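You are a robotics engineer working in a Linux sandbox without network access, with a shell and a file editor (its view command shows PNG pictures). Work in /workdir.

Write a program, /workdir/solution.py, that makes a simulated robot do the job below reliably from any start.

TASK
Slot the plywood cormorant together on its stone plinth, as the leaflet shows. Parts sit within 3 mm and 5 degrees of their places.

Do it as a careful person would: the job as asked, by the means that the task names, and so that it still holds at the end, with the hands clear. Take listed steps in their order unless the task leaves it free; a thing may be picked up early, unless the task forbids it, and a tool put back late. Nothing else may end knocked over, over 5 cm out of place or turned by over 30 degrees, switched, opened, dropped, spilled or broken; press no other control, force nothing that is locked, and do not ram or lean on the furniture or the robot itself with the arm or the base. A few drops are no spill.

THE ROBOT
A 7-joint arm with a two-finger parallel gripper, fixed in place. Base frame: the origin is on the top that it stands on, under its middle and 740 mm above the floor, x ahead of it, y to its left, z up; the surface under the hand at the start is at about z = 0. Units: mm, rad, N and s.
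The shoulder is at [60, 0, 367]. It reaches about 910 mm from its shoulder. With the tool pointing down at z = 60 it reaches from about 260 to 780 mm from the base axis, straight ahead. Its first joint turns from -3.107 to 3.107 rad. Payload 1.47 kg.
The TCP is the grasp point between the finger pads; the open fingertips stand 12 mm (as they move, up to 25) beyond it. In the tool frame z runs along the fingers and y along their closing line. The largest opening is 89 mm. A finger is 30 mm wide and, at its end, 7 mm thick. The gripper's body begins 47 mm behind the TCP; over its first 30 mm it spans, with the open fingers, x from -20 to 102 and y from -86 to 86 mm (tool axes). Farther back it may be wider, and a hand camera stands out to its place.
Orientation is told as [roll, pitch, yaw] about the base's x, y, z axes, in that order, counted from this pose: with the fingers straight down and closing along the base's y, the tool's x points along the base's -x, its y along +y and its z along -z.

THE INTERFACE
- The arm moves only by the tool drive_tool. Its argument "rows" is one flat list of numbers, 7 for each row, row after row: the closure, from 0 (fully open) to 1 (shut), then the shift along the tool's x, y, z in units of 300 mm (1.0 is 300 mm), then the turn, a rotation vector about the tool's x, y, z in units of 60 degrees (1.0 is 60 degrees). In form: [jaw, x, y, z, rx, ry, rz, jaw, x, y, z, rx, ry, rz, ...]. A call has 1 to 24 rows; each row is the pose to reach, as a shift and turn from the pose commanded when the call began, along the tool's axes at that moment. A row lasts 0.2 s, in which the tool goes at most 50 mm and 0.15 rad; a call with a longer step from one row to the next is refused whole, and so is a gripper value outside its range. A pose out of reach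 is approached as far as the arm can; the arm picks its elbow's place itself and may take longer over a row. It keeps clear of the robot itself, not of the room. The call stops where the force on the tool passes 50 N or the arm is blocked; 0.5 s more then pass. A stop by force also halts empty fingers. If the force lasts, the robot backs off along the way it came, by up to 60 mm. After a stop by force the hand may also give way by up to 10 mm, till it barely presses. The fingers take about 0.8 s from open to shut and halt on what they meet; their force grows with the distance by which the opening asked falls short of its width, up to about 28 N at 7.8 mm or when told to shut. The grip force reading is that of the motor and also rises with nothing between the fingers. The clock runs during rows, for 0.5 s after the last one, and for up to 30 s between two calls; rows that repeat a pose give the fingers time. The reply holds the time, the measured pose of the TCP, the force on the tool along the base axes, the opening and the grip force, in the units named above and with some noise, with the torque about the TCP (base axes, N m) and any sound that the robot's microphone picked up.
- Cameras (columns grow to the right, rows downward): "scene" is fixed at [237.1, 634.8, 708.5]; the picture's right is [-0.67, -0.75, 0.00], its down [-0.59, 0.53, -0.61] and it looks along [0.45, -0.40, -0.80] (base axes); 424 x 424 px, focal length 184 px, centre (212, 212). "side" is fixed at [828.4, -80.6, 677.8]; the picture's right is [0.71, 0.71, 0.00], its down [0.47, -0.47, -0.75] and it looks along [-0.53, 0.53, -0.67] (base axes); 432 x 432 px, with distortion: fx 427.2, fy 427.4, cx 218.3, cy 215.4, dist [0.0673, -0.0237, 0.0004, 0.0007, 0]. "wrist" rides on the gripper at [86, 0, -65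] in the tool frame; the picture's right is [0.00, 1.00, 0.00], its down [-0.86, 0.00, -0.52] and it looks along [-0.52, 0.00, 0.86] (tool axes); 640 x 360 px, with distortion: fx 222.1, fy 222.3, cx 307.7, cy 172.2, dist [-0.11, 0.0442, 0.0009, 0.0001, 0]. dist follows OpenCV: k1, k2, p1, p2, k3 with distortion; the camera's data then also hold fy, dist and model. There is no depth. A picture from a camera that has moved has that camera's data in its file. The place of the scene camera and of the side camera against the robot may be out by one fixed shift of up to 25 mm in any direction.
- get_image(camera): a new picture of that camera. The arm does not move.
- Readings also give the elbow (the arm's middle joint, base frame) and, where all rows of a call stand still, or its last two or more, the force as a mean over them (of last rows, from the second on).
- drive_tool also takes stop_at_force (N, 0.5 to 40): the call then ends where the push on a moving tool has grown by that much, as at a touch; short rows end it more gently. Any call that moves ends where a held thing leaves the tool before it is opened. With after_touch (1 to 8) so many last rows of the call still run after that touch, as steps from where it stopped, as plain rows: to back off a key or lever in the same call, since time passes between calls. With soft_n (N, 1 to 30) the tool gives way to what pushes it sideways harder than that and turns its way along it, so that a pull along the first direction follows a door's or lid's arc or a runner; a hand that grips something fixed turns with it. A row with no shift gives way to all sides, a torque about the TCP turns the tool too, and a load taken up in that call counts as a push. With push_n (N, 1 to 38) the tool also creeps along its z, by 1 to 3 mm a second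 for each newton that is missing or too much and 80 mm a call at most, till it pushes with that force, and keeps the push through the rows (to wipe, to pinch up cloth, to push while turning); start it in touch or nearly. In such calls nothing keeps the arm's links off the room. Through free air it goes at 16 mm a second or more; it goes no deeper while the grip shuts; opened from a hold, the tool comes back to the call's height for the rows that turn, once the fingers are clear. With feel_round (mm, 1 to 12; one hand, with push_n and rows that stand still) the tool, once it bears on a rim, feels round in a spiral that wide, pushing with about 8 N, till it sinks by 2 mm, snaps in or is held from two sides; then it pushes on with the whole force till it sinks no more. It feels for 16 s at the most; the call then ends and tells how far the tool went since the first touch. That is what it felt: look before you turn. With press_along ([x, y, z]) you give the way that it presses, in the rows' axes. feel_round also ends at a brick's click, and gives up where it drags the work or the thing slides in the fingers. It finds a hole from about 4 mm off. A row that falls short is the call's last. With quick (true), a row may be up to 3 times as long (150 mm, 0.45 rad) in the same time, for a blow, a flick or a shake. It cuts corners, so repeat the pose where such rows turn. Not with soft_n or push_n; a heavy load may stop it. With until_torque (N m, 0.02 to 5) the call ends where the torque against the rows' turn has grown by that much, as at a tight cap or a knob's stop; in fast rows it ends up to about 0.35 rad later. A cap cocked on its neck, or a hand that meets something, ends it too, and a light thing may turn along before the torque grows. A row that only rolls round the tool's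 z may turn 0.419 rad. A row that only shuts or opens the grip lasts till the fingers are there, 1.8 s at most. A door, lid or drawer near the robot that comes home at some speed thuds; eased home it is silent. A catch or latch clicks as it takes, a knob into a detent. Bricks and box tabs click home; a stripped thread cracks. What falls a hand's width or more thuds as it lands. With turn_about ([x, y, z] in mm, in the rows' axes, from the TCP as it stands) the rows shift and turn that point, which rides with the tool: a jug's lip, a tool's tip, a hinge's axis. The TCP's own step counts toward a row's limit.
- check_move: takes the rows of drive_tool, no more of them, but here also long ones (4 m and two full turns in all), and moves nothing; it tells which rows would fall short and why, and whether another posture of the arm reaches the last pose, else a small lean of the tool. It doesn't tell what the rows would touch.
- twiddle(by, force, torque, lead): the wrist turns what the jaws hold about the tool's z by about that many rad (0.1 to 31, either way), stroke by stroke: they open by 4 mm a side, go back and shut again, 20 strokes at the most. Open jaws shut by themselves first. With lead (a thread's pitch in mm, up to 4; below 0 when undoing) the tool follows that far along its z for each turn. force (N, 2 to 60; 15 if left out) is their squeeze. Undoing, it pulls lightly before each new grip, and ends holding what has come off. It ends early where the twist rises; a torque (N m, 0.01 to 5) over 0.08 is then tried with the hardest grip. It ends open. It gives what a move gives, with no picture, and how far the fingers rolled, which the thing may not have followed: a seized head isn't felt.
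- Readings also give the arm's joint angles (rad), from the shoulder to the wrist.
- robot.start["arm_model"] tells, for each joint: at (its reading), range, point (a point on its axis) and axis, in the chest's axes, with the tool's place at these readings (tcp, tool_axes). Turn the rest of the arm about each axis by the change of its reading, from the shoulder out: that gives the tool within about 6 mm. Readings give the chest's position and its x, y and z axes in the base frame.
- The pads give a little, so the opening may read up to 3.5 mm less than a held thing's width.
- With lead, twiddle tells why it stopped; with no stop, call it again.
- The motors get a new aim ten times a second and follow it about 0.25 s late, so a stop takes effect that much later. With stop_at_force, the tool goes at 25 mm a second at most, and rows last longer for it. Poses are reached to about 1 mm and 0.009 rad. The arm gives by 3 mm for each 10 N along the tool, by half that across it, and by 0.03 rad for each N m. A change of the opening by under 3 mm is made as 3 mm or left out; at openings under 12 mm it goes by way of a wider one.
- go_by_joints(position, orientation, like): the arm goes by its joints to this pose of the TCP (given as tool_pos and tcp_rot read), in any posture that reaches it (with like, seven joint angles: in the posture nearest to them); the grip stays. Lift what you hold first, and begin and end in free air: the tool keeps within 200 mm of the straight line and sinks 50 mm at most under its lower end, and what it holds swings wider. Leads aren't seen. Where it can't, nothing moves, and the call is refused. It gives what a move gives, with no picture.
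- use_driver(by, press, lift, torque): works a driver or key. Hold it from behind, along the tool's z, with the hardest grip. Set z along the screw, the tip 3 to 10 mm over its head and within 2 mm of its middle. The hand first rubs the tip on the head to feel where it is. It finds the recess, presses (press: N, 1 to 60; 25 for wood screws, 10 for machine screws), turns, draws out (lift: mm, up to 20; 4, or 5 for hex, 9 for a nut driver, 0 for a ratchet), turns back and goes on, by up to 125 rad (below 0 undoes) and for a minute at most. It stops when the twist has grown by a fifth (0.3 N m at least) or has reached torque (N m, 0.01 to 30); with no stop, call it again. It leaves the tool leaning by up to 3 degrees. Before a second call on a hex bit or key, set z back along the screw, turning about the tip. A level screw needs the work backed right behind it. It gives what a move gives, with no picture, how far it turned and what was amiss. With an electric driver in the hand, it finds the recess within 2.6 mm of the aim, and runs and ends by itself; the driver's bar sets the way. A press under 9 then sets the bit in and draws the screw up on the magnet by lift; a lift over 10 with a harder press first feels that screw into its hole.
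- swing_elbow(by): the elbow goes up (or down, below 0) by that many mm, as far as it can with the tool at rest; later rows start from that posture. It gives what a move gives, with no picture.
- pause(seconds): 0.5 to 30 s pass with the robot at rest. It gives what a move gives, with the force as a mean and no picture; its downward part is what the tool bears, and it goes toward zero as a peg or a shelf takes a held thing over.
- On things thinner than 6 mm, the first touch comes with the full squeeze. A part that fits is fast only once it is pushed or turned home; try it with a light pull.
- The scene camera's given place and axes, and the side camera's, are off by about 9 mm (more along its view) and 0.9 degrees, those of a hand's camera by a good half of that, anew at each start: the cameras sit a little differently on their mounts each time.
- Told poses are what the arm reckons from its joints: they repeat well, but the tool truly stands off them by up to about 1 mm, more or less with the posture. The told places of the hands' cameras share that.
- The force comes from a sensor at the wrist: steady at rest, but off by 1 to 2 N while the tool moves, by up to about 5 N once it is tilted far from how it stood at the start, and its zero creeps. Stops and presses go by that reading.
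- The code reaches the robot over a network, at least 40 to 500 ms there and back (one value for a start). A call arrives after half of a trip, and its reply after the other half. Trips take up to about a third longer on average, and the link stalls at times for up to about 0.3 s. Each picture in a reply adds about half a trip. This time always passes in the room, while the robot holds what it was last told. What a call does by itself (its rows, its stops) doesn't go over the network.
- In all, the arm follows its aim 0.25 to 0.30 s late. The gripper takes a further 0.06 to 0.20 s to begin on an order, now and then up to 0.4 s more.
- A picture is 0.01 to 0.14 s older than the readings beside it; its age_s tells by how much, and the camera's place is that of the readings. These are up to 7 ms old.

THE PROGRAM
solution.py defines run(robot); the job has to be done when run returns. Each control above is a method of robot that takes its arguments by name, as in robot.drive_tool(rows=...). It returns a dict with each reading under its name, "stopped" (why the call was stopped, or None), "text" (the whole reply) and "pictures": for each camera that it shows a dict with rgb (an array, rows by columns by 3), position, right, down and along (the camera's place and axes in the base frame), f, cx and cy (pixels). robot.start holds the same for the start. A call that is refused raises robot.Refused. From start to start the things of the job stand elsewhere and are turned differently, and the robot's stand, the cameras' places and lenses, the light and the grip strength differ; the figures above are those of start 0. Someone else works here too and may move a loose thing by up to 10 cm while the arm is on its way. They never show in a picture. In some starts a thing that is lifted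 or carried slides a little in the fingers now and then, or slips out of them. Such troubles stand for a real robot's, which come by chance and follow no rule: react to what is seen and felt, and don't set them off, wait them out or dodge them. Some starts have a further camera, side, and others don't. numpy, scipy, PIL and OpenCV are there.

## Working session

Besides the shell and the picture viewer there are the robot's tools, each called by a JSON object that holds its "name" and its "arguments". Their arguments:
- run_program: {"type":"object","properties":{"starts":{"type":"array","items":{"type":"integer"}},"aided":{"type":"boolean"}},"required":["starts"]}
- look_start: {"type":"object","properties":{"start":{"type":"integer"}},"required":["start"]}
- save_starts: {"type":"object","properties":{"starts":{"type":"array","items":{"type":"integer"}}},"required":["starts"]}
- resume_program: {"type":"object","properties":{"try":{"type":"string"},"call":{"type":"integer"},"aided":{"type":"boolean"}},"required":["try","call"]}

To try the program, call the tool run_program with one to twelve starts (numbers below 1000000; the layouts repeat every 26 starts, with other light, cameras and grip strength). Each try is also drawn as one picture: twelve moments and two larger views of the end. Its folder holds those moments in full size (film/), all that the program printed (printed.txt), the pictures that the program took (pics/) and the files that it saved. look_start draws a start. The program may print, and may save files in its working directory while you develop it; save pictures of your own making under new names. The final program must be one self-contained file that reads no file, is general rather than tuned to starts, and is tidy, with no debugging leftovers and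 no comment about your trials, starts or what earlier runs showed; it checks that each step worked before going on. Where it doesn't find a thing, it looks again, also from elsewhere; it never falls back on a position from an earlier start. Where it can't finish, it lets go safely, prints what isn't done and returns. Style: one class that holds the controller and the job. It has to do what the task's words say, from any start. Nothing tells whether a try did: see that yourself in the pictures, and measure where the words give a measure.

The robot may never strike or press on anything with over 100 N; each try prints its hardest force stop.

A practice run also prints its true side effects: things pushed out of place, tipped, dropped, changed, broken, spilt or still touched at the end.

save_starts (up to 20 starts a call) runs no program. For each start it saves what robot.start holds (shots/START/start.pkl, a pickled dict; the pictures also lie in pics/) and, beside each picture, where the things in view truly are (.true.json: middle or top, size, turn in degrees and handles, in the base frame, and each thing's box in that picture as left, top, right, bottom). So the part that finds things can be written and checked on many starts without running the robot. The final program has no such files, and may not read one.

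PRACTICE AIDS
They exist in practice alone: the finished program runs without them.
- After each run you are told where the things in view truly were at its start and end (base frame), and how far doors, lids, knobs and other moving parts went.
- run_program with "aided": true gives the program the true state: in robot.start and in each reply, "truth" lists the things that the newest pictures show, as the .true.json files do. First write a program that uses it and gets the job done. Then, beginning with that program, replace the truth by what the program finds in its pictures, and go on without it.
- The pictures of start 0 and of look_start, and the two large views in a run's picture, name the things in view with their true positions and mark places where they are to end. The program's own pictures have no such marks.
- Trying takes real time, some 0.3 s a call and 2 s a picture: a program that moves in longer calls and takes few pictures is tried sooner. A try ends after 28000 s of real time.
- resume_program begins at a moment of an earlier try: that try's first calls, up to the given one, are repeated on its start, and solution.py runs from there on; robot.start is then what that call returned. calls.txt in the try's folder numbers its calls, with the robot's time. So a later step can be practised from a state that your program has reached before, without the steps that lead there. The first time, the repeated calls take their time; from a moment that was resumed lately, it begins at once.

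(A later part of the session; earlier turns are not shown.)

{"name": "run_program", "arguments": {"starts": [1,4,7,10], "aided": true}}

```text
start 1: the program ran to its end; ended at 320 s after 197 calls; force stops 0; side effects: none; picture: runs/009_start1/film.png
truly, at the start (base frame, mm): cormorant body section middle [235.0, 265.0, 95.0], turned -180.0 degrees; plywood rib middle [525.0, 490.0, 31.0], turned 180.0 degrees; plywood rib middle [525.0, 415.0, 37.0], turned 180.0 degrees; plywood rib middle [630.0, 415.0, 40.0], turned 180.0 degrees; plywood rib middle [525.0, 340.0, 38.0], turned 180.0 degrees; plywood rib middle [630.0, 490.0, 33.0], turned -180.0 degrees; tail fan middle [630.0, 340.0, 38.0], turned 180.0 degrees; plywood wing middle [98.0, 415.0, 58.0], turned 180.0 degrees; plywood wing middle [88.0, 340.0, 58.0], turned 180.0 degrees; plywood wave middle [90.0, 490.0, 30.0], turned -180.0 degrees; cormorant leaflet middle [392.0, 39.0, 133.0], turned -161.0 degrees; sculpture board middle [330.0, 380.0, 12.0], turned 180.0 degrees; stone plinth middle [330.0, 416.0, 27.0], turned 180.0 degrees
truly, at the end (base frame, mm): cormorant body section middle [325.0, 410.0, 107.0], turned -180.0 degrees; plywood rib middle [392.0, 410.0, 104.0], turned 89.0 degrees; plywood rib middle [365.0, 410.0, 104.0], turned -90.0 degrees; plywood rib middle [338.0, 410.0, 104.0], turned -90.0 degrees; plywood rib middle [311.0, 410.0, 104.0], turned -90.0 degrees; plywood rib middle [284.0, 410.0, 104.0], turned -90.0 degrees; tail fan middle [422.0, 410.0, 112.0], turned -90.0 degrees; plywood wing middle [350.0, 431.0, 155.0], turned -180.0 degrees; plywood wing middle [348.0, 392.0, 142.0], turned 180.0 degrees; plywood wave middle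 [330.0, 452.0, 50.0], turned -180.0 degrees; stone plinth middle [330.0, 417.0, 27.0], turned -180.0 degrees; sculpture board middle [330.0, 380.0, 12.0], turned 180.0 degrees; cormorant leaflet middle [392.0, 39.0, 133.0], turned -161.0 degrees
1.1, 340.2, 73.2] F [0.1, -0.4, -0.3] M [0.06, -0.01, 0.03] w 6.0 27.9 J7 0.248  
   tail grip off [ 0.  0. -0.] yaw 1.0 tilt 0 [54.0, 6.0, 52.0] w 6.0
   tail lift off [ 0.04 -0.46  0.16] yaw 0.4 tilt 0 [54.0, 6.0, 52.0] w 6.0
   hover t 253.6 [420.4, 400.9, 180.1] F [0.3, -0.1, -0.4] M [0.04, 0.03, 0.02] w 6.0 27.4 J7 -1.543  
   tail hover off [-0.27 -0.48  0.12] yaw 0.7 tilt 0 [54.0, 6.0, 52.0] w 6.0
   insert 0.3 t 257.0 [421.8, 401.0, 146.5] F [2.0, 0.0, 2.9] M [0.07, -0.08, -0.02] w 6.0 27.5 J7 -1.648  
   tail seat off [-0.07 -0.17  0.69] yaw 0.3 tilt 0 [54.0, 6.0, 52.0] w 6.0
   tail open off [-0.5   1.02  2.9 ] yaw 0.1 tilt 0 [54.0, 6.0, 52.0] w 16.1
plan wing1 cost 0.3 gap 21.9 reach 431 j7 1.47 [ 0.  0. -1.] [-1.  0.  0.]
   grip t 270.7 [96.2, 340.2, 92.6] F [-0.1, 0.1, -0.1] M [-0.01, 0.0, 0.01] w 6.0 27.7 J7 1.449  
   wing1 grip off [0. 0. 0.] yaw 0.0 tilt 0 [104.0, 6.0, 92.0] w 6.0
   wing1 lift off [-0.5  0.7  0.2] yaw 0.0 tilt 0 [104.0, 6.0, 92.0] w 6.0
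   hover t 279.7 [355.9, 391.7, 216.9] F [0.1, -0.3, -0.3] M [0.04, 0.0, 0.0] w 6.0 27.3 J7 0.833  
   wing1 hover off [-0.3  0.5  0.7] yaw 0.0 tilt 0 [104.0, 6.0, 92.0] w 6.0
   insert -0.4 t 283.8 [356.7, 392.2, 176.2] F [-0.3, -0.5, 3.0] M [-0.03, 0.11, 0.02] w 6.0 27.4 J7 0.796  
   wing1 seat off [-0.57 -0.    0.38] yaw 0.0 tilt 0 [104.0, 6.0, 92.0] w 6.0
   wing1 open off [0.63 3.1  1.38] yaw 0.0 tilt 2 [104.0, 6.0, 92.0] w 16.1
plan wing2 cost 2.7 gap 13.0 reach 402 j7 1.75 [-0.41  0.   -0.91] [-0.91  0.    0.41]
   grip t 296.4 [101.7, 415.6, 91.4] F [0.1, -0.4, -0.3] M [0.04, -0.03, 0.03] w 6.0 27.9 J7 2.297  
   wing2 grip off [0. 0. 0.] yaw 0.0 tilt 0 [104.0, 6.0, 92.0] w 6.0
   wing2 lift off [ 0.2 -0.2 -0.3] yaw 0.0 tilt 0 [104.0, 6.0, 92.0] w 6.0
   hover t 305.3 [351.7, 429.1, 215.1] F [-0.1, -0.2, -0.8] M [0.03, -0.07, 0.02] w 6.0 27.8 J7 1.503  
   wing2 hover off [ 0.1  -0.57  0.31] yaw -0.1 tilt 0 [104.0, 6.0, 92.0] w 6.0
   insert 11.8 t 309.1 [352.9, 432.8, 187.2] F [0.0, -0.2, 0.7] M [0.07, -0.12, 0.03] w 6.0 27.4 J7 1.543 stopped in row 14: the force on the tool 
   insert 10.0 t 311.0 [355.1, 434.3, 185.4] F [0.0, -1.9, 3.3] M [-0.09, -0.1, 0.05] w 6.0 27.4 J7 1.55 stopped in row 5: the force on the tool  
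   insert 7.6 t 312.5 [356.8, 436.5, 183.0] F [0.7, -4.4, 18.0] M [-0.26, -0.1, 0.08] w 6.0 27.3 J7 1.562  
   wing2 seat off [ 1.41 -0.32  2.45] yaw -0.1 tilt 5 [104.0, 6.0, 92.0] w 6.0
   wing2 open off [3.18 3.58 4.27] yaw 0.8 tilt 4 [104.0, 6.0, 92.0] w 16.1

start 4: the program ran to its end; ended at 281 s after 186 calls; force stops 0; side effects: none; picture: runs/009_start4/film.png
truly, at the start (base frame, mm): cormorant body section middle [354.0, -50.0, 95.0], turned 135.0 degrees; plywood rib middle [718.0, -95.0, 31.0], turned 135.0 degrees; plywood rib middle [665.0, -148.0, 37.0], turned 135.0 degrees; plywood rib middle [739.0, -222.0, 40.0], turned 135.0 degrees; plywood rib middle [612.0, -201.0, 38.0], turned 135.0 degrees; plywood rib middle [792.0, -169.0, 33.0], turned 135.0 degrees; tail fan middle [686.0, -275.0, 38.0], turned 135.0 degrees; plywood wing middle [363.0, 154.0, 58.0], turned 135.0 degrees; plywood wing middle [303.0, 108.0, 58.0], turned 135.0 degrees; plywood wave middle [410.0, 212.0, 30.0], turned 135.0 degrees; cormorant leaflet middle [288.0, -262.0, 133.0], turned 136.0 degrees; sculpture board middle [502.0, -35.0, 12.0], turned 135.0 degrees; stone plinth middle [528.0, -9.0, 27.0], turned 135.0 degrees
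truly, at the end (base frame, mm): cormorant body section middle [520.0, -11.0, 107.0], turned 135.0 degrees; plywood rib middle [567.0, -57.0, 104.0], turned 45.0 degrees; plywood rib middle [548.0, -39.0, 104.0], turned -136.0 degrees; plywood rib middle [529.0, -20.0, 104.0], turned -136.0 degrees; plywood rib middle [510.0, 0.0, 104.0], turned -136.0 degrees; plywood rib middle [491.0, 19.0, 104.0], turned -135.0 degrees; tail fan middle [588.0, -79.0, 112.0], turned -135.0 degrees; plywood wing middle [549.0, -14.0, 142.0], turned 135.0 degrees; plywood wing middle [523.0, -39.0, 142.0], turned 135.0 degrees; plywood wave middle [553.0, 16.0, 50.0], turned 135.0 degrees; stone plinth middle [528.0, -9.0, 27.0], turned 135.0 degrees; sculpture board middle [502.0, -35.0, 12.0], turned 135.0 degrees; cormorant leaflet middle [288.0, -262.0, 133.0], turned 136.0 degrees
7 2.211  
   brown seat off [ 0.17 -0.68  0.44] yaw 0.8 tilt 0 [42.0, 6.0, 37.0] w 5.9
   brown open off [0.03 0.59 3.44] yaw -0.2 tilt 0 [42.0, 6.0, 37.0] w 16.1
plan tail cost 5.8 gap 6.7 reach 522 j7 1.15 [-0.41  0.   -0.91] [-0.91  0.    0.41]
   grip t 216.1 [679.8, -269.9, 73.4] F [-0.1, 0.4, 0.5] M [-0.05, 0.02, 0.02] w 5.9 20.8 J7 0.469  
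   tail grip off [-0.23  0.09  0.  ] yaw 0.0 tilt 0 [54.0, 6.0, 52.0] w 5.9
   tail lift off [-0.09  0.05  0.4 ] yaw 0.0 tilt 0 [54.0, 6.0, 52.0] w 5.9
   hover t 225.7 [582.3, -84.4, 180.3] F [0.2, 0.0, 0.0] M [-0.01, 0.05, 0.01] w 5.9 20.9 J7 -1.534  
   tail hover off [0.41 0.43 0.15] yaw 0.0 tilt 0 [54.0, 6.0, 52.0] w 5.9
   insert -0.1 t 228.8 [582.7, -85.6, 146.3] F [1.0, -1.0, 3.2] M [-0.06, -0.02, -0.02] w 5.9 20.6 J7 -1.607  
   tail seat off [0.23 0.58 0.06] yaw 0.1 tilt 0 [54.0, 6.0, 52.0] w 5.9
   tail open off [0.43 0.37 3.06] yaw 0.1 tilt 0 [54.0, 6.0, 52.0] w 16.1
plan wing1 cost 0.2 gap 21.9 reach 412 j7 1.17 [ 0.  0. -1.] [-1.  0.  0.]
   grip t 241.4 [308.0, 101.5, 92.9] F [-0.3, 0.4, 0.6] M [-0.06, -0.06, 0.01] w 5.9 21.0 J7 1.105  
   wing1 grip off [0.12 0.79 0.  ] yaw 0.0 tilt 0 [104.0, 6.0, 92.0] w 5.9
   wing1 lift off [-0.45 -0.2  -0.9 ] yaw 0.0 tilt 0 [104.0, 6.0, 92.0] w 5.9
   hover t 247.2 [528.4, -45.7, 217.1] F [0.0, 0.5, 0.3] M [-0.09, -0.02, 0.01] w 5.9 20.8 J7 0.764  
   wing1 hover off [-0.16  0.23 -0.2 ] yaw 0.0 tilt 0 [104.0, 6.0, 92.0] w 5.9
   insert 0.1 t 250.9 [529.1, -45.2, 177.0] F [-0.9, 0.2, 3.9] M [0.02, 0.06, 0.04] w 5.9 20.8 J7 0.805  
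   wing1 seat off [-0.06 -0.35 -0.11] yaw -0.1 tilt 0 [104.0, 6.0, 92.0] w 5.9
   wing1 open off [0.37 1.91 1.99] yaw -0.1 tilt 1 [104.0, 6.0, 92.0] w 16.1
plan wing2 cost 2.7 gap 13.0 reach 358 j7 1.61 [-0.41  0.   -0.91] [-0.91  0.    0.41]
   grip t 264.1 [364.7, 150.6, 91.7] F [-0.2, 0.8, -0.2] M [-0.15, -0.02, 0.01] w 5.9 20.1 J7 1.798  
   wing2 grip off [-0.49  0.13 -0.  ] yaw 0.0 tilt 0 [104.0, 6.0, 92.0] w 5.9
   wing2 lift off [0.48 0.53 0.08] yaw -0.1 tilt 0 [104.0, 6.0, 92.0] w 5.9
   hover t 272.0 [550.3, -16.6, 215.9] F [-0.3, 0.7, 0.1] M [-0.1, -0.02, 0.03] w 5.9 21.0 J7 1.471  
   wing2 hover off [-0.02  0.53  0.79] yaw -0.0 tilt 0 [104.0, 6.0, 92.0] w 5.9
   insert -0.7 t 275.7 [551.2, -16.5, 175.0] F [-0.1, 1.4, 2.9] M [-0.13, 0.05, -0.01] w 5.9 20.8 J7 1.651  
   wing2 seat off [-0.16  0.53  0.69] yaw -0.0 tilt 1 [104.0, 6.0, 92.0] w 5.9
   wing2 open off [ 0.07 -0.17  1.71] yaw -0.1 tilt 0 [104.0, 6.0, 92.0] w 16.1

start 7: the program ran to its end; ended at 116 s after 66 calls; force stops 0; side effects: none; picture: runs/009_start7/film.png
truly, at the start (base frame, mm): cormorant body section middle [315.0, 465.0, 95.0], turned 90.0 degrees; plywood rib middle [540.0, 175.0, 31.0], turned 90.0 degrees; plywood rib middle [465.0, 175.0, 37.0], turned 90.0 degrees; plywood rib middle [465.0, 70.0, 40.0], turned 90.0 degrees; plywood rib middle [390.0, 175.0, 38.0], turned 90.0 degrees; plywood rib middle [540.0, 70.0, 33.0], turned 90.0 degrees; tail fan middle [390.0, 70.0, 38.0], turned 90.0 degrees; plywood wing middle [465.0, 602.0, 58.0], turned 90.0 degrees; plywood wing middle [390.0, 612.0, 58.0], turned 90.0 degrees; plywood wave middle [540.0, 610.0, 30.0], turned 90.0 degrees; stone plinth middle [466.0, 370.0, 27.0], turned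 90.0 degrees; sculpture board middle [430.0, 370.0, 12.0], turned 90.0 degrees
truly, at the end (base frame, mm): cormorant body section middle [460.0, 375.0, 107.0], turned 90.0 degrees; plywood rib middle [541.0, 175.0, 31.0], turned 90.0 degrees; plywood rib middle [465.0, 175.0, 37.0], turned 90.0 degrees; plywood rib middle [465.0, 70.0, 40.0], turned 90.0 degrees; plywood rib middle [390.0, 175.0, 38.0], turned 90.0 degrees; plywood rib middle [502.0, 145.0, 15.0], turned -72.0 degrees; plywood wing middle [465.0, 602.0, 58.0], turned 90.0 degrees; plywood wing middle [390.0, 612.0, 58.0], turned 90.0 degrees; plywood wave middle [502.0, 370.0, 50.0], turned 90.0 degrees; stone plinth middle [467.0, 370.0, 27.0], turned 90.0 degrees; sculpture board middle [430.0, 370.0, 12.0], turned 90.0 degrees; cormorant leaflet middle [105.0, 420.0, 133.0], turned 99.0 degrees
plan wave cost 3.5 gap 10.8 reach 629 j7 2.29 [ 0.41  0.   -0.91] [-0.91  0.   -0.41]
   grip t 28.4 [540.0, 600.7, 61.5] F [0.1, -0.1, 0.1] M [0.02, 0.02, 0.0] w 6.0 20.8 J7 1.897  
   wave grip off [0. 0. 0.] yaw 0.0 tilt 1 [150.0, 6.0, 36.0] w 6.0
   wave lift off [0.1 0.2 0.4] yaw 0.0 tilt 1 [150.0, 6.0, 36.0] w 6.0
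   hover t 38.6 [502.6, 360.5, 97.4] F [0.2, 0.3, -0.2] M [-0.02, 0.04, 0.01] w 6.0 20.8 J7 1.189  
   wave hover off [ 0.2 -0.4  0.1] yaw 0.0 tilt 1 [150.0, 6.0, 36.0] w 6.0
   insert 3.0 t 41.5 [502.2, 359.9, 84.5] F [-0.1, -0.6, 1.0] M [0.0, 0.08, 0.03] w 6.0 21.0 J7 1.173 stopped in row 6: the force on the tool  
   insert 2.9 t 42.8 [502.7, 359.9, 84.4] F [-3.7, -3.9, 10.2] M [-0.08, 0.24, -0.01] w 6.0 20.7 J7 1.176  
   insert 2.8 t 43.9 [502.7, 360.0, 84.3] F [-4.5, -3.9, 10.5] M [-0.03, 0.26, -0.09] w 6.4 20.4 J7 1.175  
   wave seat off [ 0.82 -0.33  0.24] yaw -0.0 tilt 3 [150.0, 6.0, 36.0] w 6.4
   wave open off [ 0.97  0.2  -2.55] yaw -0.0 tilt 0 [150.0, 6.0, 36.0] w 15.9
plan body cost 0.3 gap 43.0 reach 477 j7 2.64 [ 0.  0. -1.] [-1.  0.  0.]
   grip t 61.0 [315.3, 464.6, 116.8] F [0.4, 0.1, -0.2] M [0.0, 0.07, 0.0] w 6.0 21.0 J7 2.244  
   body grip off [ 0.25 -0.   -0.15] yaw 0.0 tilt 0 [253.0, 6.0, 166.0] w 6.0
   body lift off [-0.23 -0.9   0.25] yaw -0.0 tilt 0 [253.0, 6.0, 166.0] w 6.0
   hover t 68.8 [460.2, 374.4, 152.5] F [0.2, -0.2, -0.9] M [0.03, 0.05, 0.0] w 6.0 20.5 J7 1.957  
   body hover off [-0.53 -0.1   0.15] yaw -0.0 tilt 0 [253.0, 6.0, 166.0] w 6.0
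   insert -0.1 t 71.9 [460.6, 374.9, 128.7] F [-1.0, -0.6, 3.4] M [-0.02, 0.1, 0.02] w 6.0 20.8 J7 1.934  
   body seat off [-0.03 -0.74 -0.05] yaw -0.1 tilt 0 [253.0, 6.0, 166.0] w 6.0
   body open off [0.03 0.16 0.05] yaw -0.1 tilt 0 [253.0, 6.0, 166.0] w 15.9
plan white cost 11.8 gap 2.4 reach 576 j7 2.43 [ 0.28 -0.   -0.96] [ 0.96 -0.    0.28]
   grip t 94.4 [540.2, 43.1, 53.0] F [-0.6, -0.3, 0.4] M [0.02, 0.08, 0.02] w 6.0 20.1 J7 -2.34  
   white grip off [ 0.   -1.   -0.61] yaw 0.0 tilt 0 [46.0, 6.0, 43.0] w 6.0
   white lift off [-0.2  -0.27  0.19] yaw 0.0 tilt 0 [46.0, 6.0, 43.0] w 6.0
STOP stopped in row 12: the held thing left the tool; the commanded pose is now the measured one
SHORT 185.7291307253659 [0.834, 0.356, -0.483, 1.838, 0.436, 1.164, -2.281]
   hover t 103.5 [487.0, 416.2, 174.5] F [0.2, 0.0, 0.1] M [0.01, 0.04, 0.0] w 0.0 16.8 J7 -2.62  
   white hover off [ -79.87  241.   -124.5 ] yaw 89.9 tilt 6 [42.0, 6.0, 37.0] w 0.0
LOST

start 10: the program ran to its end; ended at 305 s after 192 calls; force stops 0; side effects: none; picture: runs/009_start10/film.png
truly, at the start (base frame, mm): cormorant body section middle [215.0, 464.0, 95.0], turned 90.0 degrees; plywood rib middle [440.0, 175.0, 31.0], turned 90.0 degrees; plywood rib middle [365.0, 175.0, 37.0], turned 90.0 degrees; plywood rib middle [365.0, 70.0, 40.0], turned 90.0 degrees; plywood rib middle [290.0, 175.0, 38.0], turned 90.0 degrees; plywood rib middle [440.0, 70.0, 33.0], turned 90.0 degrees; tail fan middle [290.0, 70.0, 38.0], turned 90.0 degrees; plywood wing middle [365.0, 602.0, 58.0], turned 90.0 degrees; plywood wing middle [290.0, 612.0, 58.0], turned 90.0 degrees; plywood wave middle [440.0, 610.0, 30.0], turned 90.0 degrees; cormorant leaflet middle [-2.0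, 426.0, 133.0], turned 99.0 degrees
truly, at the end (base frame, mm): cormorant body section middle [360.0, 375.0, 107.0], turned 90.0 degrees; plywood rib middle [360.0, 309.0, 104.0], turned -180.0 degrees; plywood rib middle [360.0, 335.0, 104.0], turned 180.0 degrees; plywood rib middle [360.0, 362.0, 104.0], turned 180.0 degrees; plywood rib middle [387.0, 387.0, 72.0], turned -74.0 degrees; plywood rib middle [360.0, 416.0, 104.0], turned 180.0 degrees; tail fan middle [360.0, 278.0, 112.0], turned 180.0 degrees; plywood wing middle [378.0, 352.0, 142.0], turned 90.0 degrees; plywood wing middle [250.0, 395.0, 20.0], turned 41.0 degrees; plywood wave middle [403.0, 371.0, 50.0], turned 90.0 degrees; stone plinth middle [366.0, 370.0, 27.0], turned 90.0 degrees; sculpture board middle [330.0, 370.0, 12.0], turned 90.0 degrees; cormorant leaflet middle [-2.0, 426.0, 133.0], turned 99.0 degrees
] yaw -0.1 tilt 0 [54.0, 6.0, 52.0] w 6.0
   insert -0.6 t 238.2 [369.1, 277.5, 146.4] F [0.3, -3.0, 3.7] M [-0.02, 0.09, 0.0] w 6.0 20.5 J7 0.18  
   tail seat off [0.77 0.77 0.62] yaw -0.2 tilt 0 [54.0, 6.0, 52.0] w 6.0
   tail open off [ 1.8  -0.49  1.73] yaw -0.2 tilt 1 [54.0, 6.0, 52.0] w 16.0
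plan wing1 cost 0.9 gap 21.9 reach 571 j7 2.78 [ 0.  0. -1.] [-1.  0.  0.]
   grip t 251.2 [290.4, 604.1, 92.8] F [0.4, -0.5, 0.3] M [0.09, 0.06, 0.01] w 6.0 20.5 J7 2.377  
   wing1 grip off [ 0. -1.  0.] yaw 0.0 tilt 0 [104.0, 6.0, 92.0] w 6.0
   wing1 lift off [ 0.3  -1.27 -0.2 ] yaw 0.0 tilt 0 [104.0, 6.0, 92.0] w 6.0
   hover t 257.2 [342.2, 344.1, 216.5] F [0.7, -0.6, -0.2] M [0.1, 0.11, 0.01] w 6.0 20.3 J7 2.203  
   wing1 hover off [ 0.  -0.2  0.3] yaw 0.0 tilt 0 [104.0, 6.0, 92.0] w 6.0
   insert 18.9 t 260.0 [344.4, 344.7, 195.7] F [0.0, -0.6, 2.0] M [0.02, 0.06, -0.01] w 6.0 20.2 J7 2.142 stopped in row 11: the force on the tool 
   insert 18.2 t 261.3 [343.0, 344.1, 195.0] F [0.2, -1.2, 1.0] M [0.06, 0.08, 0.0] w 6.0 20.5 J7 2.145 stopped in row 4: the force on the tool  
   insert 16.9 t 262.8 [343.6, 344.2, 193.7] F [0.5, -1.3, -0.2] M [0.02, 0.06, -0.01] w 6.0 20.8 J7 2.143 stopped in row 4: the force on the tool  
   wing1 seat off [-0.16 -0.8   3.08] yaw 0.0 tilt 2 [104.0, 6.0, 92.0] w 6.0
   wing1 open off [-0.37  1.15  2.18] yaw 0.1 tilt 4 [104.0, 6.0, 92.0] w 16.0
plan wing2 cost 4.1 gap 9.2 reach 593 j7 0.75 [ 0.  0. -1.] [ 1. -0.  0.]
   grip t 280.9 [364.7, 593.5, 92.5] F [-0.1, -0.5, 0.1] M [0.08, 0.02, 0.0] w 6.0 20.6 J7 -0.646  
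   wing2 grip off [0. 0. 0.] yaw 0.0 tilt 0 [104.0, 6.0, 92.0] w 6.0
   wing2 lift off [ 0.7  0.8 -0.2] yaw 0.0 tilt 0 [104.0, 6.0, 92.0] w 6.0
   hover t 288.1 [377.5, 343.7, 217.1] F [0.1, -0.4, 0.0] M [0.06, 0.01, -0.01] w 6.0 20.9 J7 -0.833  
   wing2 hover off [-0.2   0.87 -0.6 ] yaw 0.0 tilt 0 [104.0, 6.0, 92.0] w 6.0
   insert 14.9 t 291.4 [379.0, 343.8, 191.4] F [0.6, -0.6, 2.1] M [0.07, 0.06, -0.01] w 6.0 20.1 J7 -0.887 stopped in row 13: the force on the tool 
   insert 14.0 t 293.0 [378.7, 343.2, 190.5] F [0.9, -1.5, 2.2] M [0.1, 0.05, 0.0] w 6.0 20.6 J7 -0.88 stopped in row 5: the force on the tool  
   insert 11.4 t 294.7 [380.6, 343.2, 187.9] F [0.1, -0.4, -0.4] M [0.05, 0.04, 0.01] w 6.0 20.5 J7 -0.89 stopped in row 6: the force on the tool  
   wing2 seat off [0.2  0.94 0.57] yaw 0.2 tilt 1 [104.0, 6.0, 92.0] w 6.0
   wing2 open off [  0.05   3.03 -12.53] yaw 0.2 tilt 1 [104.0, 6.0, 92.0] w 16.0
```

```bash
cd /workdir; ls runs
```

```text
002_start1
004_start2
005_start2
006_start2
007_start2
008_start0
009_start1
009_start10
009_start4
009_start7
```

```bash
cd /workdir && cat dev/v1.py && ls runs runs/009_start10
```

```text
import numpy as np, cv2, pickle, itertools
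from scipy.spatial.transform import Rotation
np.set_printoptions(precision=2,suppress=True,linewidth=200)
UP = np.array([0.0, 0.0, 1.0])
DOWN = np.diag([-1.0, 1.0, -1.0])
def turn(axis, deg): return Rotation.from_euler(axis, deg, degrees=True).as_matrix()
def frame(R=np.eye(3), p=(0, 0, 0)):
    T = np.eye(4); T[:3, :3] = R; T[:3, 3] = p; return T
def shifted(T, d): return frame(T[:3, :3], T[:3, 3] + d)
def carry(T, P): return np.asarray(P, float) @ T[:3, :3].T + T[:3, 3]
inv = np.linalg.inv
def wrap(a): return (a + np.pi) % (2 * np.pi) - np.pi
def cut(x, mouth_a, mouth_b, root): return [(x + 3.25, mouth_a), (x + 3.25, root), (x - 3.25, root), (x - 3.25, mouth_b)]
def rib(w, h, notched):
    arc = lambda a, b, n: [(w / 2 * np.cos(t), h / 2 * (1 + np.sin(t))) for t in np.linspace(a, b, n)]
    a0 = -np.arccos(6.5 / w)
    if notched:
        a1, a2 = np.arccos(42.5 / w), np.arccos(29.5 / w)
        half = arc(a0, a1, 14) + [(21.25, h / 2 + 8), (14.75, h / 2 + 8)] + arc(a2, np.pi / 2, 4)
    else: half = arc(a0, np.pi / 2, 19)
    half = [(3.25, h / 2)] + half
    return half + [(-x, z) for x, z in half[-2::-1]]
def mirrored(half): return half + [(-x, z) for x, z in half[-2::-1]]
BODY=[(-30,0),(30,0),(30,25),(14,34),(14,51),(32,52.8),(45,55.2),(58,59.7),(70,66.2),(79,74),(85,83),(87,92),(86.5,104),(83.5,117),(79.5,129),(78.5,138),(82,144.5),(92,146.5),(110,148.5),(124,148.5),(130,147),(131.5,150),(127,155),(113,160),(96,165),(84,166.3),(74,163.5),(66,156),(60.5,145),(59,133),(62,121),(64,110),(63,102.5),(57,99)]+cut(45.7,98.5,100.5,78)+cut(19,103.5,104,78)+cut(-8,104.5,104.3,78)+cut(-35,102.3,101,78)+cut(-62,96,94.5,78)+cut(-91,90,89,78)+[(-106,86.5),(-116,83),(-122,77.5),(-119,72.5),(-108,69),(-85,65.3),(-60,60.3),(-38,54.5),(-14,51),(-14,34),(-30,25)]
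WING=[(-30,0)]+cut(-17,0,0,14)[::-1]+cut(10,0,0,14)[::-1]+cut(37,0,0,14)[::-1]+[(50,0),(52,21),(46,46),(33,65),(10,79),(-24,90),(-52,92),(-39,81),(-52,76),(-37,66),(-48,60),(-33,51),(-43,43),(-29,36),(-34,28),(-30,22)]
crest=lambda c:[(c+25,24),(c+16,25),(c+8,29),(c,36),(c-8,29),(c-16,25)]
WAVE=[(-75,0),(75,0)]+crest(50)+crest(0)+crest(-50)+[(-75,24)]
TAIL=mirrored([(3.25,17),(3.25,0),(13,0),(16,17),(27,38.5),(22,48),(15.5,52),(9,47.5),(0,49)])
SHAPE=dict(wave=WAVE,body=BODY,white=rib(46,43,0),yellow=rib(60,52,1),orange=rib(66,56,1),red=rib(60,50,1),brown=rib(42,37,0),tail=TAIL,wing1=WING,wing2=WING)
SHAPE={k:np.array(v,float) for k,v in SHAPE.items()}
SLOT=dict(white=45.7,yellow=19,orange=-8,red=-35,brown=-62,tail=-91)
def solid(outline, step=3.0):
    lo=outline.min(0); m=np.zeros((np.ptp(outline,axis=0)+2).astype(int)[::-1],np.uint8)
    cv2.fillPoly(m,[np.round(outline-lo).astype(np.int32)],1)
    z,x=np.nonzero(m[::3,::3]); P=np.vstack([np.c_[x,z]*3+lo,outline])
    return np.vstack([np.c_[P[:,0],np.full(len(P),y),P[:,1]] for y in (-3,3)])
SOLID={k:solid(v) for k,v in SHAPE.items()}
def tip(w): return 12+np.sqrt(55**2-(w/2-9)**2)-42.04
def hand_boxes(w):
    t=tip(w); h=w/2
    return np.array([(-20,20,0,45,-77,-47),(-38,38,0,55,-260,-77),(-62,-35,0,22,-140,-88),(68,118,0,22,-105,-55),(35,90,0,10,-150,-85),
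        (-15,15,h,h+7,t-22,t),(-15,15,h,h+12,t-48,t-22),(-16,16,h,h+20,t-70,t-42),(-12,12,h,h+42,t-100,t-52)],float)
class Job:
    def __init__(s,robot):
        s.robot=robot; s.now=robot.start; s.aim=s.tool(); s.jaw=0.; s.log=[]
    def tool(s): return frame(Rotation.from_euler('xyz',s.now['tcp_rot']).as_matrix()@DOWN,s.now['tool_pos'])
    def send(s,poses,**kw):
        rows=[]
        for T in poses:
            D=inv(s.aim)@T
            rows+=[s.jaw,*(D[:3,3]/300),*(Rotation.from_matrix(D[:3,:3]).as_rotvec()/(np.pi/3))]
        s.now=s.robot.drive_tool(rows=[float(x) for x in rows],**kw)
        if s.now['stopped']: s.aim=s.tool(); return False
        s.aim=poses[-1]; return True
    def blend(s,A,B,f):
        r=Rotation.from_matrix(B[:3,:3]@A[:3,:3].T).as_rotvec()
        return frame(Rotation.from_rotvec(r*f).as_matrix()@A[:3,:3],A[:3,3]+f*(B[:3,3]-A[:3,3]))
    def split(s,T):
        M=T[:3,:3]@DOWN; yaw=np.arctan2(M[1,0]-M[0,1],M[0,0]+M[1,1])
        return yaw,Rotation.from_matrix(turn('z',-np.degrees(yaw))@M).as_rotvec()
    def wrist(s,T):
        p=T[:3,3]-247*T[:3,2]-[60,0,367]; n=p-(p@T[:3,2])*T[:3,2]
        return p-76*n/np.linalg.norm(n)
    def roll(s,T):
        p=T[:3,3]-247*T[:3,2]-[60,0,367]; n=T[:3,:3].T@p
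        return np.arctan2(n[1],-n[0])-np.pi
    def path(s,A,B,step=45,choose=False):
        ya,ta=s.split(A); yb,tb=s.split(B); dy=wrap(yb-ya)
        if choose:
            guess=s.now['joint angles'][6]+wrap(s.roll(B)-s.roll(A)+dy)-dy
            dy-=2*np.pi*np.round((wrap(s.roll(B))-guess)/(2*np.pi))
        n=int(max(1,np.ceil(np.linalg.norm(B[:3,3]-A[:3,3])/step),np.ceil(np.hypot(dy,np.linalg.norm(tb-ta))/.13)))
        return [frame(turn('z',np.degrees(ya+f*dy))@Rotation.from_rotvec(ta+f*(tb-ta)).as_matrix()@DOWN,A[:3,3]+f*(B[:3,3]-A[:3,3])) for f in np.arange(1,n+1)/n]
    def follow(s,poses,**kw):
        poses=poses+[poses[-1]]
        while poses:
            n=len(poses) if len(poses)<=23 else 22
            if not s.send(poses[:n],**kw): print('STOP',s.now['stopped']); return False
            poses=poses[n:]
        if np.linalg.norm(s.now['ft_force'])<2.5: s.aim=s.blend(s.aim,s.tool(),.3)
        return True
    def move(s,T,step=45,**kw): return s.follow(s.path(s.aim,T,step),**kw)
    def travel(s,T,z):
        z=max(z,T[2,3]); A=shifted(s.aim,UP*max(0,z-s.aim[2,3])); B=shifted(T,UP*(z-T[2,3]))
        ok=s.follow(s.path(s.aim,A)+s.path(A,B,choose=True)+s.path(B,T))
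        e=np.linalg.norm(s.tool()[:3,3]-T[:3,3])
        if e>3: print('SHORT',e,s.now['joint angles']); s.aim=s.tool()
        return ok
    def settle(s,T):
        for _ in range(3):
            s.move(T)
            if np.linalg.norm((s.tool()-T)[:2,3])<.45: break
    def grip(s,w):
        s.jaw=float(np.clip(1-w/89,0,1)); s.send([s.aim])
    def shot(s,tag,cam='wrist'):
        d=s.robot.get_image(camera=cam); s.log.append((tag,d.get('truth'),{k:v for k,v in s.now.items() if k not in('pictures','truth')},dict(d['pictures'][cam]))); return d
    def clearance(s,T,w,P):
        q=carry(inv(T),P); q=q[np.linalg.norm(q-[20,0,-80],axis=1)<190]; q[:,1]=abs(q[:,1]); b=hand_boxes(w)
        c=np.array([[x,y*g,z] for k in b for x in k[:2] for y in k[2:4] for z in k[4:] for g in (1,-1)])
        d=np.maximum(b[None,:,0::2]-q[:,None],q[:,None]-b[None,:,1::2])
        d=np.linalg.norm(np.maximum(d,0),axis=2)+np.minimum(d.max(2),0)
        return min(d.min(initial=50),carry(T,c)[:,2].min()-s.floor)
    def grasps(s,n):
        if n in SLOT and n!='tail':
            h=SHAPE[n][0,1]
            for side,lean in itertools.product((0,180),(10,16,22,28,34)):
                R=turn('y',lean)@turn('z',side)@DOWN; a=np.radians(lean)
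                z=max(h-4,13.5+15*np.sin(a))
                p=np.array([5.5+15*np.cos(a),0,z])-R[:,2]*tip(6)
                for m in (0,180):
                    yield frame(turn('z',m))@frame(R,p),6,16,.1*abs(lean-14)+3*(side>0)
        else:
            x,z,deep=dict(wave=(0,28,6),body=(5,92,12),wing=(-8,68,12),tail=(0,42,8))[n[:4]]
            for side,lean in itertools.product((0,180),(0,-8,8,-16,16,-24,24)):
                R=turn('y',lean)@turn('z',side)@DOWN
                yield frame(R,np.array([x,0,z])+R[:,2]*(deep-tip(6)-12*abs(np.sin(np.radians(lean)))*(n in('wave','tail')))),6,16,.1*abs(lean)+4*(side>0 and n!='tail')
    def goal(s,n):
        if n=='wave': return s.plinth@frame(p=(0,-35.5,-10))
        if n=='body': return s.plinth@frame(p=(0,6.5,-18))
        B=s.place['body']
        if n in SLOT: return B@frame(turn('z',-90),(SLOT[n],0,78-SHAPE[n][0,1]))
        return B@frame(p=(-18,18 if n=='wing1' else -18,72))
    def plan(s,n):
        P=np.vstack([carry(T,SOLID[k]) for k,T in s.place.items() if k!=n]+[carry(s.plinth,np.mgrid[-100:101:5,-51:52:5.1,0:1].reshape(3,-1).T)])
        best=None
        for G,w,wo,cost in s.grasps(n):
            for flip in ((0,180) if n in SLOT else (0,)):
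                F=frame(turn('z',flip)); A=s.place[n]@G; B=s.goal(n)@F@G
                reach=max(np.linalg.norm(s.wrist(shifted(T,UP*h))) for T in (A,B) for h in (0,60)); j7=max(abs(wrap(s.roll(T))) for T in (A,B))
                if reach>642 or j7>2.95: continue
                c=cost+.05*max(0,reach-610)+4*max(0,j7-2.6)+.5*abs(wrap(s.roll(A))-wrap(s.roll(B)))
                if best and c>best[0]: continue
                gap=min(s.clearance(shifted(T,UP*h),wo,P) for T in (A,B) for h in (0,15,30,50,80))
                c+=2*max(0,8-gap)
                if not best or c<best[0]: best=(c,G,F,w,wo,gap,reach,j7)
        print('plan',n,'cost %.1f gap %.1f reach %.0f j7 %.2f'%(best[0],*best[5:]),best[1][:3,2],best[1][:3,0])
        return best[1:5]
    def state(s,tag,n=None):
        print('  ',tag,'t',s.now['t'],s.now['tool_pos'],'F',s.now['ft_force'],'M',s.now['wrist_torque'],'w',s.now['width'],s.now['finger_force'],'J7',s.now['joint angles'][6],(s.now['stopped'] or '')[:40], s.now.get('sound',''))
    def inhand(s,tag,n,G,shot=False):
        d=s.shot(n+'_'+tag) if shot else s.now
        o=SHAPE[n]; m=(o.min(0)+o.max(0))/2; T=s.tool()@inv(G); c=carry(T,[m[0],0,m[1]])
        ts=[t for t in d.get('truth',[]) if 'size' in t and t['name'].split()[-1] in('section','rib','fan','wing','wave')]
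        if not ts: print('   no truth'); return 0
        t=min(ts,key=lambda t:np.linalg.norm(t['centre']-c)+3*abs(t['size'][0]-np.ptp(o[:,0])))
        print('  ',n,tag,'off',T[:3,:3].T@(t['centre']-c),'yaw',round((t['yaw']-np.degrees(np.arctan2(T[1,0],T[0,0]))+90)%180-90,1),'tilt',t['tilt'],t['size'],'w',s.now['width'])
        return np.linalg.norm(t['centre']-c)
    def look(s,tag,tgt,dist,R):
        al=R@np.array([-.39,0,.92]); s.travel(frame(R,tgt-dist*al-R@[86,0,-65]),s.high); s.shot(tag)
    def run(s):
        tr=s.robot.start['truth']; wv=[t for t in tr if t['name']=='plywood wave'][0]
        R=turn('z',wv['yaw']); B=frame(R,np.array([*wv['centre'][:2],12])-R@[240,-110,0]); s.floor=12; s.high=300
        if abs(wv['yaw']-135)<1: B[:2,3]=np.array([502.05,-35.36])
        s.plinth=B@frame(p=(0,-36.5,30))
        s.place={k:B@frame(p=(x,y,0)) for k,(x,y) in dict(wave=(240,-110),body=(90,115),white=(-300,-110),yellow=(-195,40),orange=(-300,-35),red=(-195,-35),brown=(-195,-110),tail=(-300,40),wing1=(242,40),wing2=(232,-35)).items()}
        s.travel(shifted(s.aim,UP*max(0,340-s.aim[2,3])),340)
        for yaw in sorted((0,90,180,270),key=lambda y:wrap(s.roll(frame(R@turn('z',y)@DOWN,s.plinth[:3,3]+UP*200)))):
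            Rt=R@turn('z',yaw)@DOWN
            if abs(wrap(s.roll(frame(Rt,s.plinth[:3,3]+UP*200))))<2.85: s.look('cal%d'%yaw,s.plinth[:3,3],260,Rt); s.high=230
        for n in SHAPE:
            G,F,w,wo=s.plan(n); A=s.place[n]@G
            s.jaw=1-wo/89
            s.travel(shifted(A,UP*75),230); s.shot(n+'_above')
            s.settle(shifted(A,UP*35)); s.move(A,8,stop_at_force=8); pass
            s.grip(0); s.send([s.aim]*2); s.state('grip'); G=inv(s.place[n])@s.tool(); s.inhand('grip',n,G,1)
            s.move(shifted(A,UP*40),10); s.inhand('lift',n,G)
            goal=s.goal(n)@F; D=goal@G; up=dict(wave=16,body=24,tail=34).get(n,SHAPE[n][0,1]+32 if n in SLOT else 40)
            s.travel(shifted(D,UP*up),max(D[2,3]+up,200+G[2,3]+(10 if n!='body' else -60))); s.settle(shifted(D,UP*up)); s.state('hover')
            e=s.inhand('hover',n,G,1)
            if e>15: print('LOST'); s.shot(n+'_scene','scene'); break
            for k in range(3):
                end=shifted(s.aim,UP*(D[2,3]-2-s.aim[2,3]))
                s.send(s.path(s.aim,end,3)[:24],stop_at_force=12+2*k); s.state('insert %.1f'%(s.tool()[2,3]-D[2,3]))
                if s.tool()[2,3]-D[2,3]<1.5: break
            s.inhand('seat',n,G)
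            s.grip(wo); s.inhand('open',n,G); s.place[n]=goal
            s.move(shifted(s.aim,UP*70),15); s.shot(n+'_after')
        s.travel(frame(R@DOWN,s.plinth[:3,3]+UP*260),260); s.shot('end'); s.shot('end_side','side')
def run(robot):
    j=Job(robot)
    try: j.run()
    finally: pickle.dump(j.log,open('log.pkl','wb'))
runs:
002_start1
004_start2
005_start2
006_start2
007_start2
008_start0
009_start1
009_start10
009_start4
009_start7

runs/009_start10:
calls.txt
film
film.png
log.pkl
pics
printed.txt
solution.py
```

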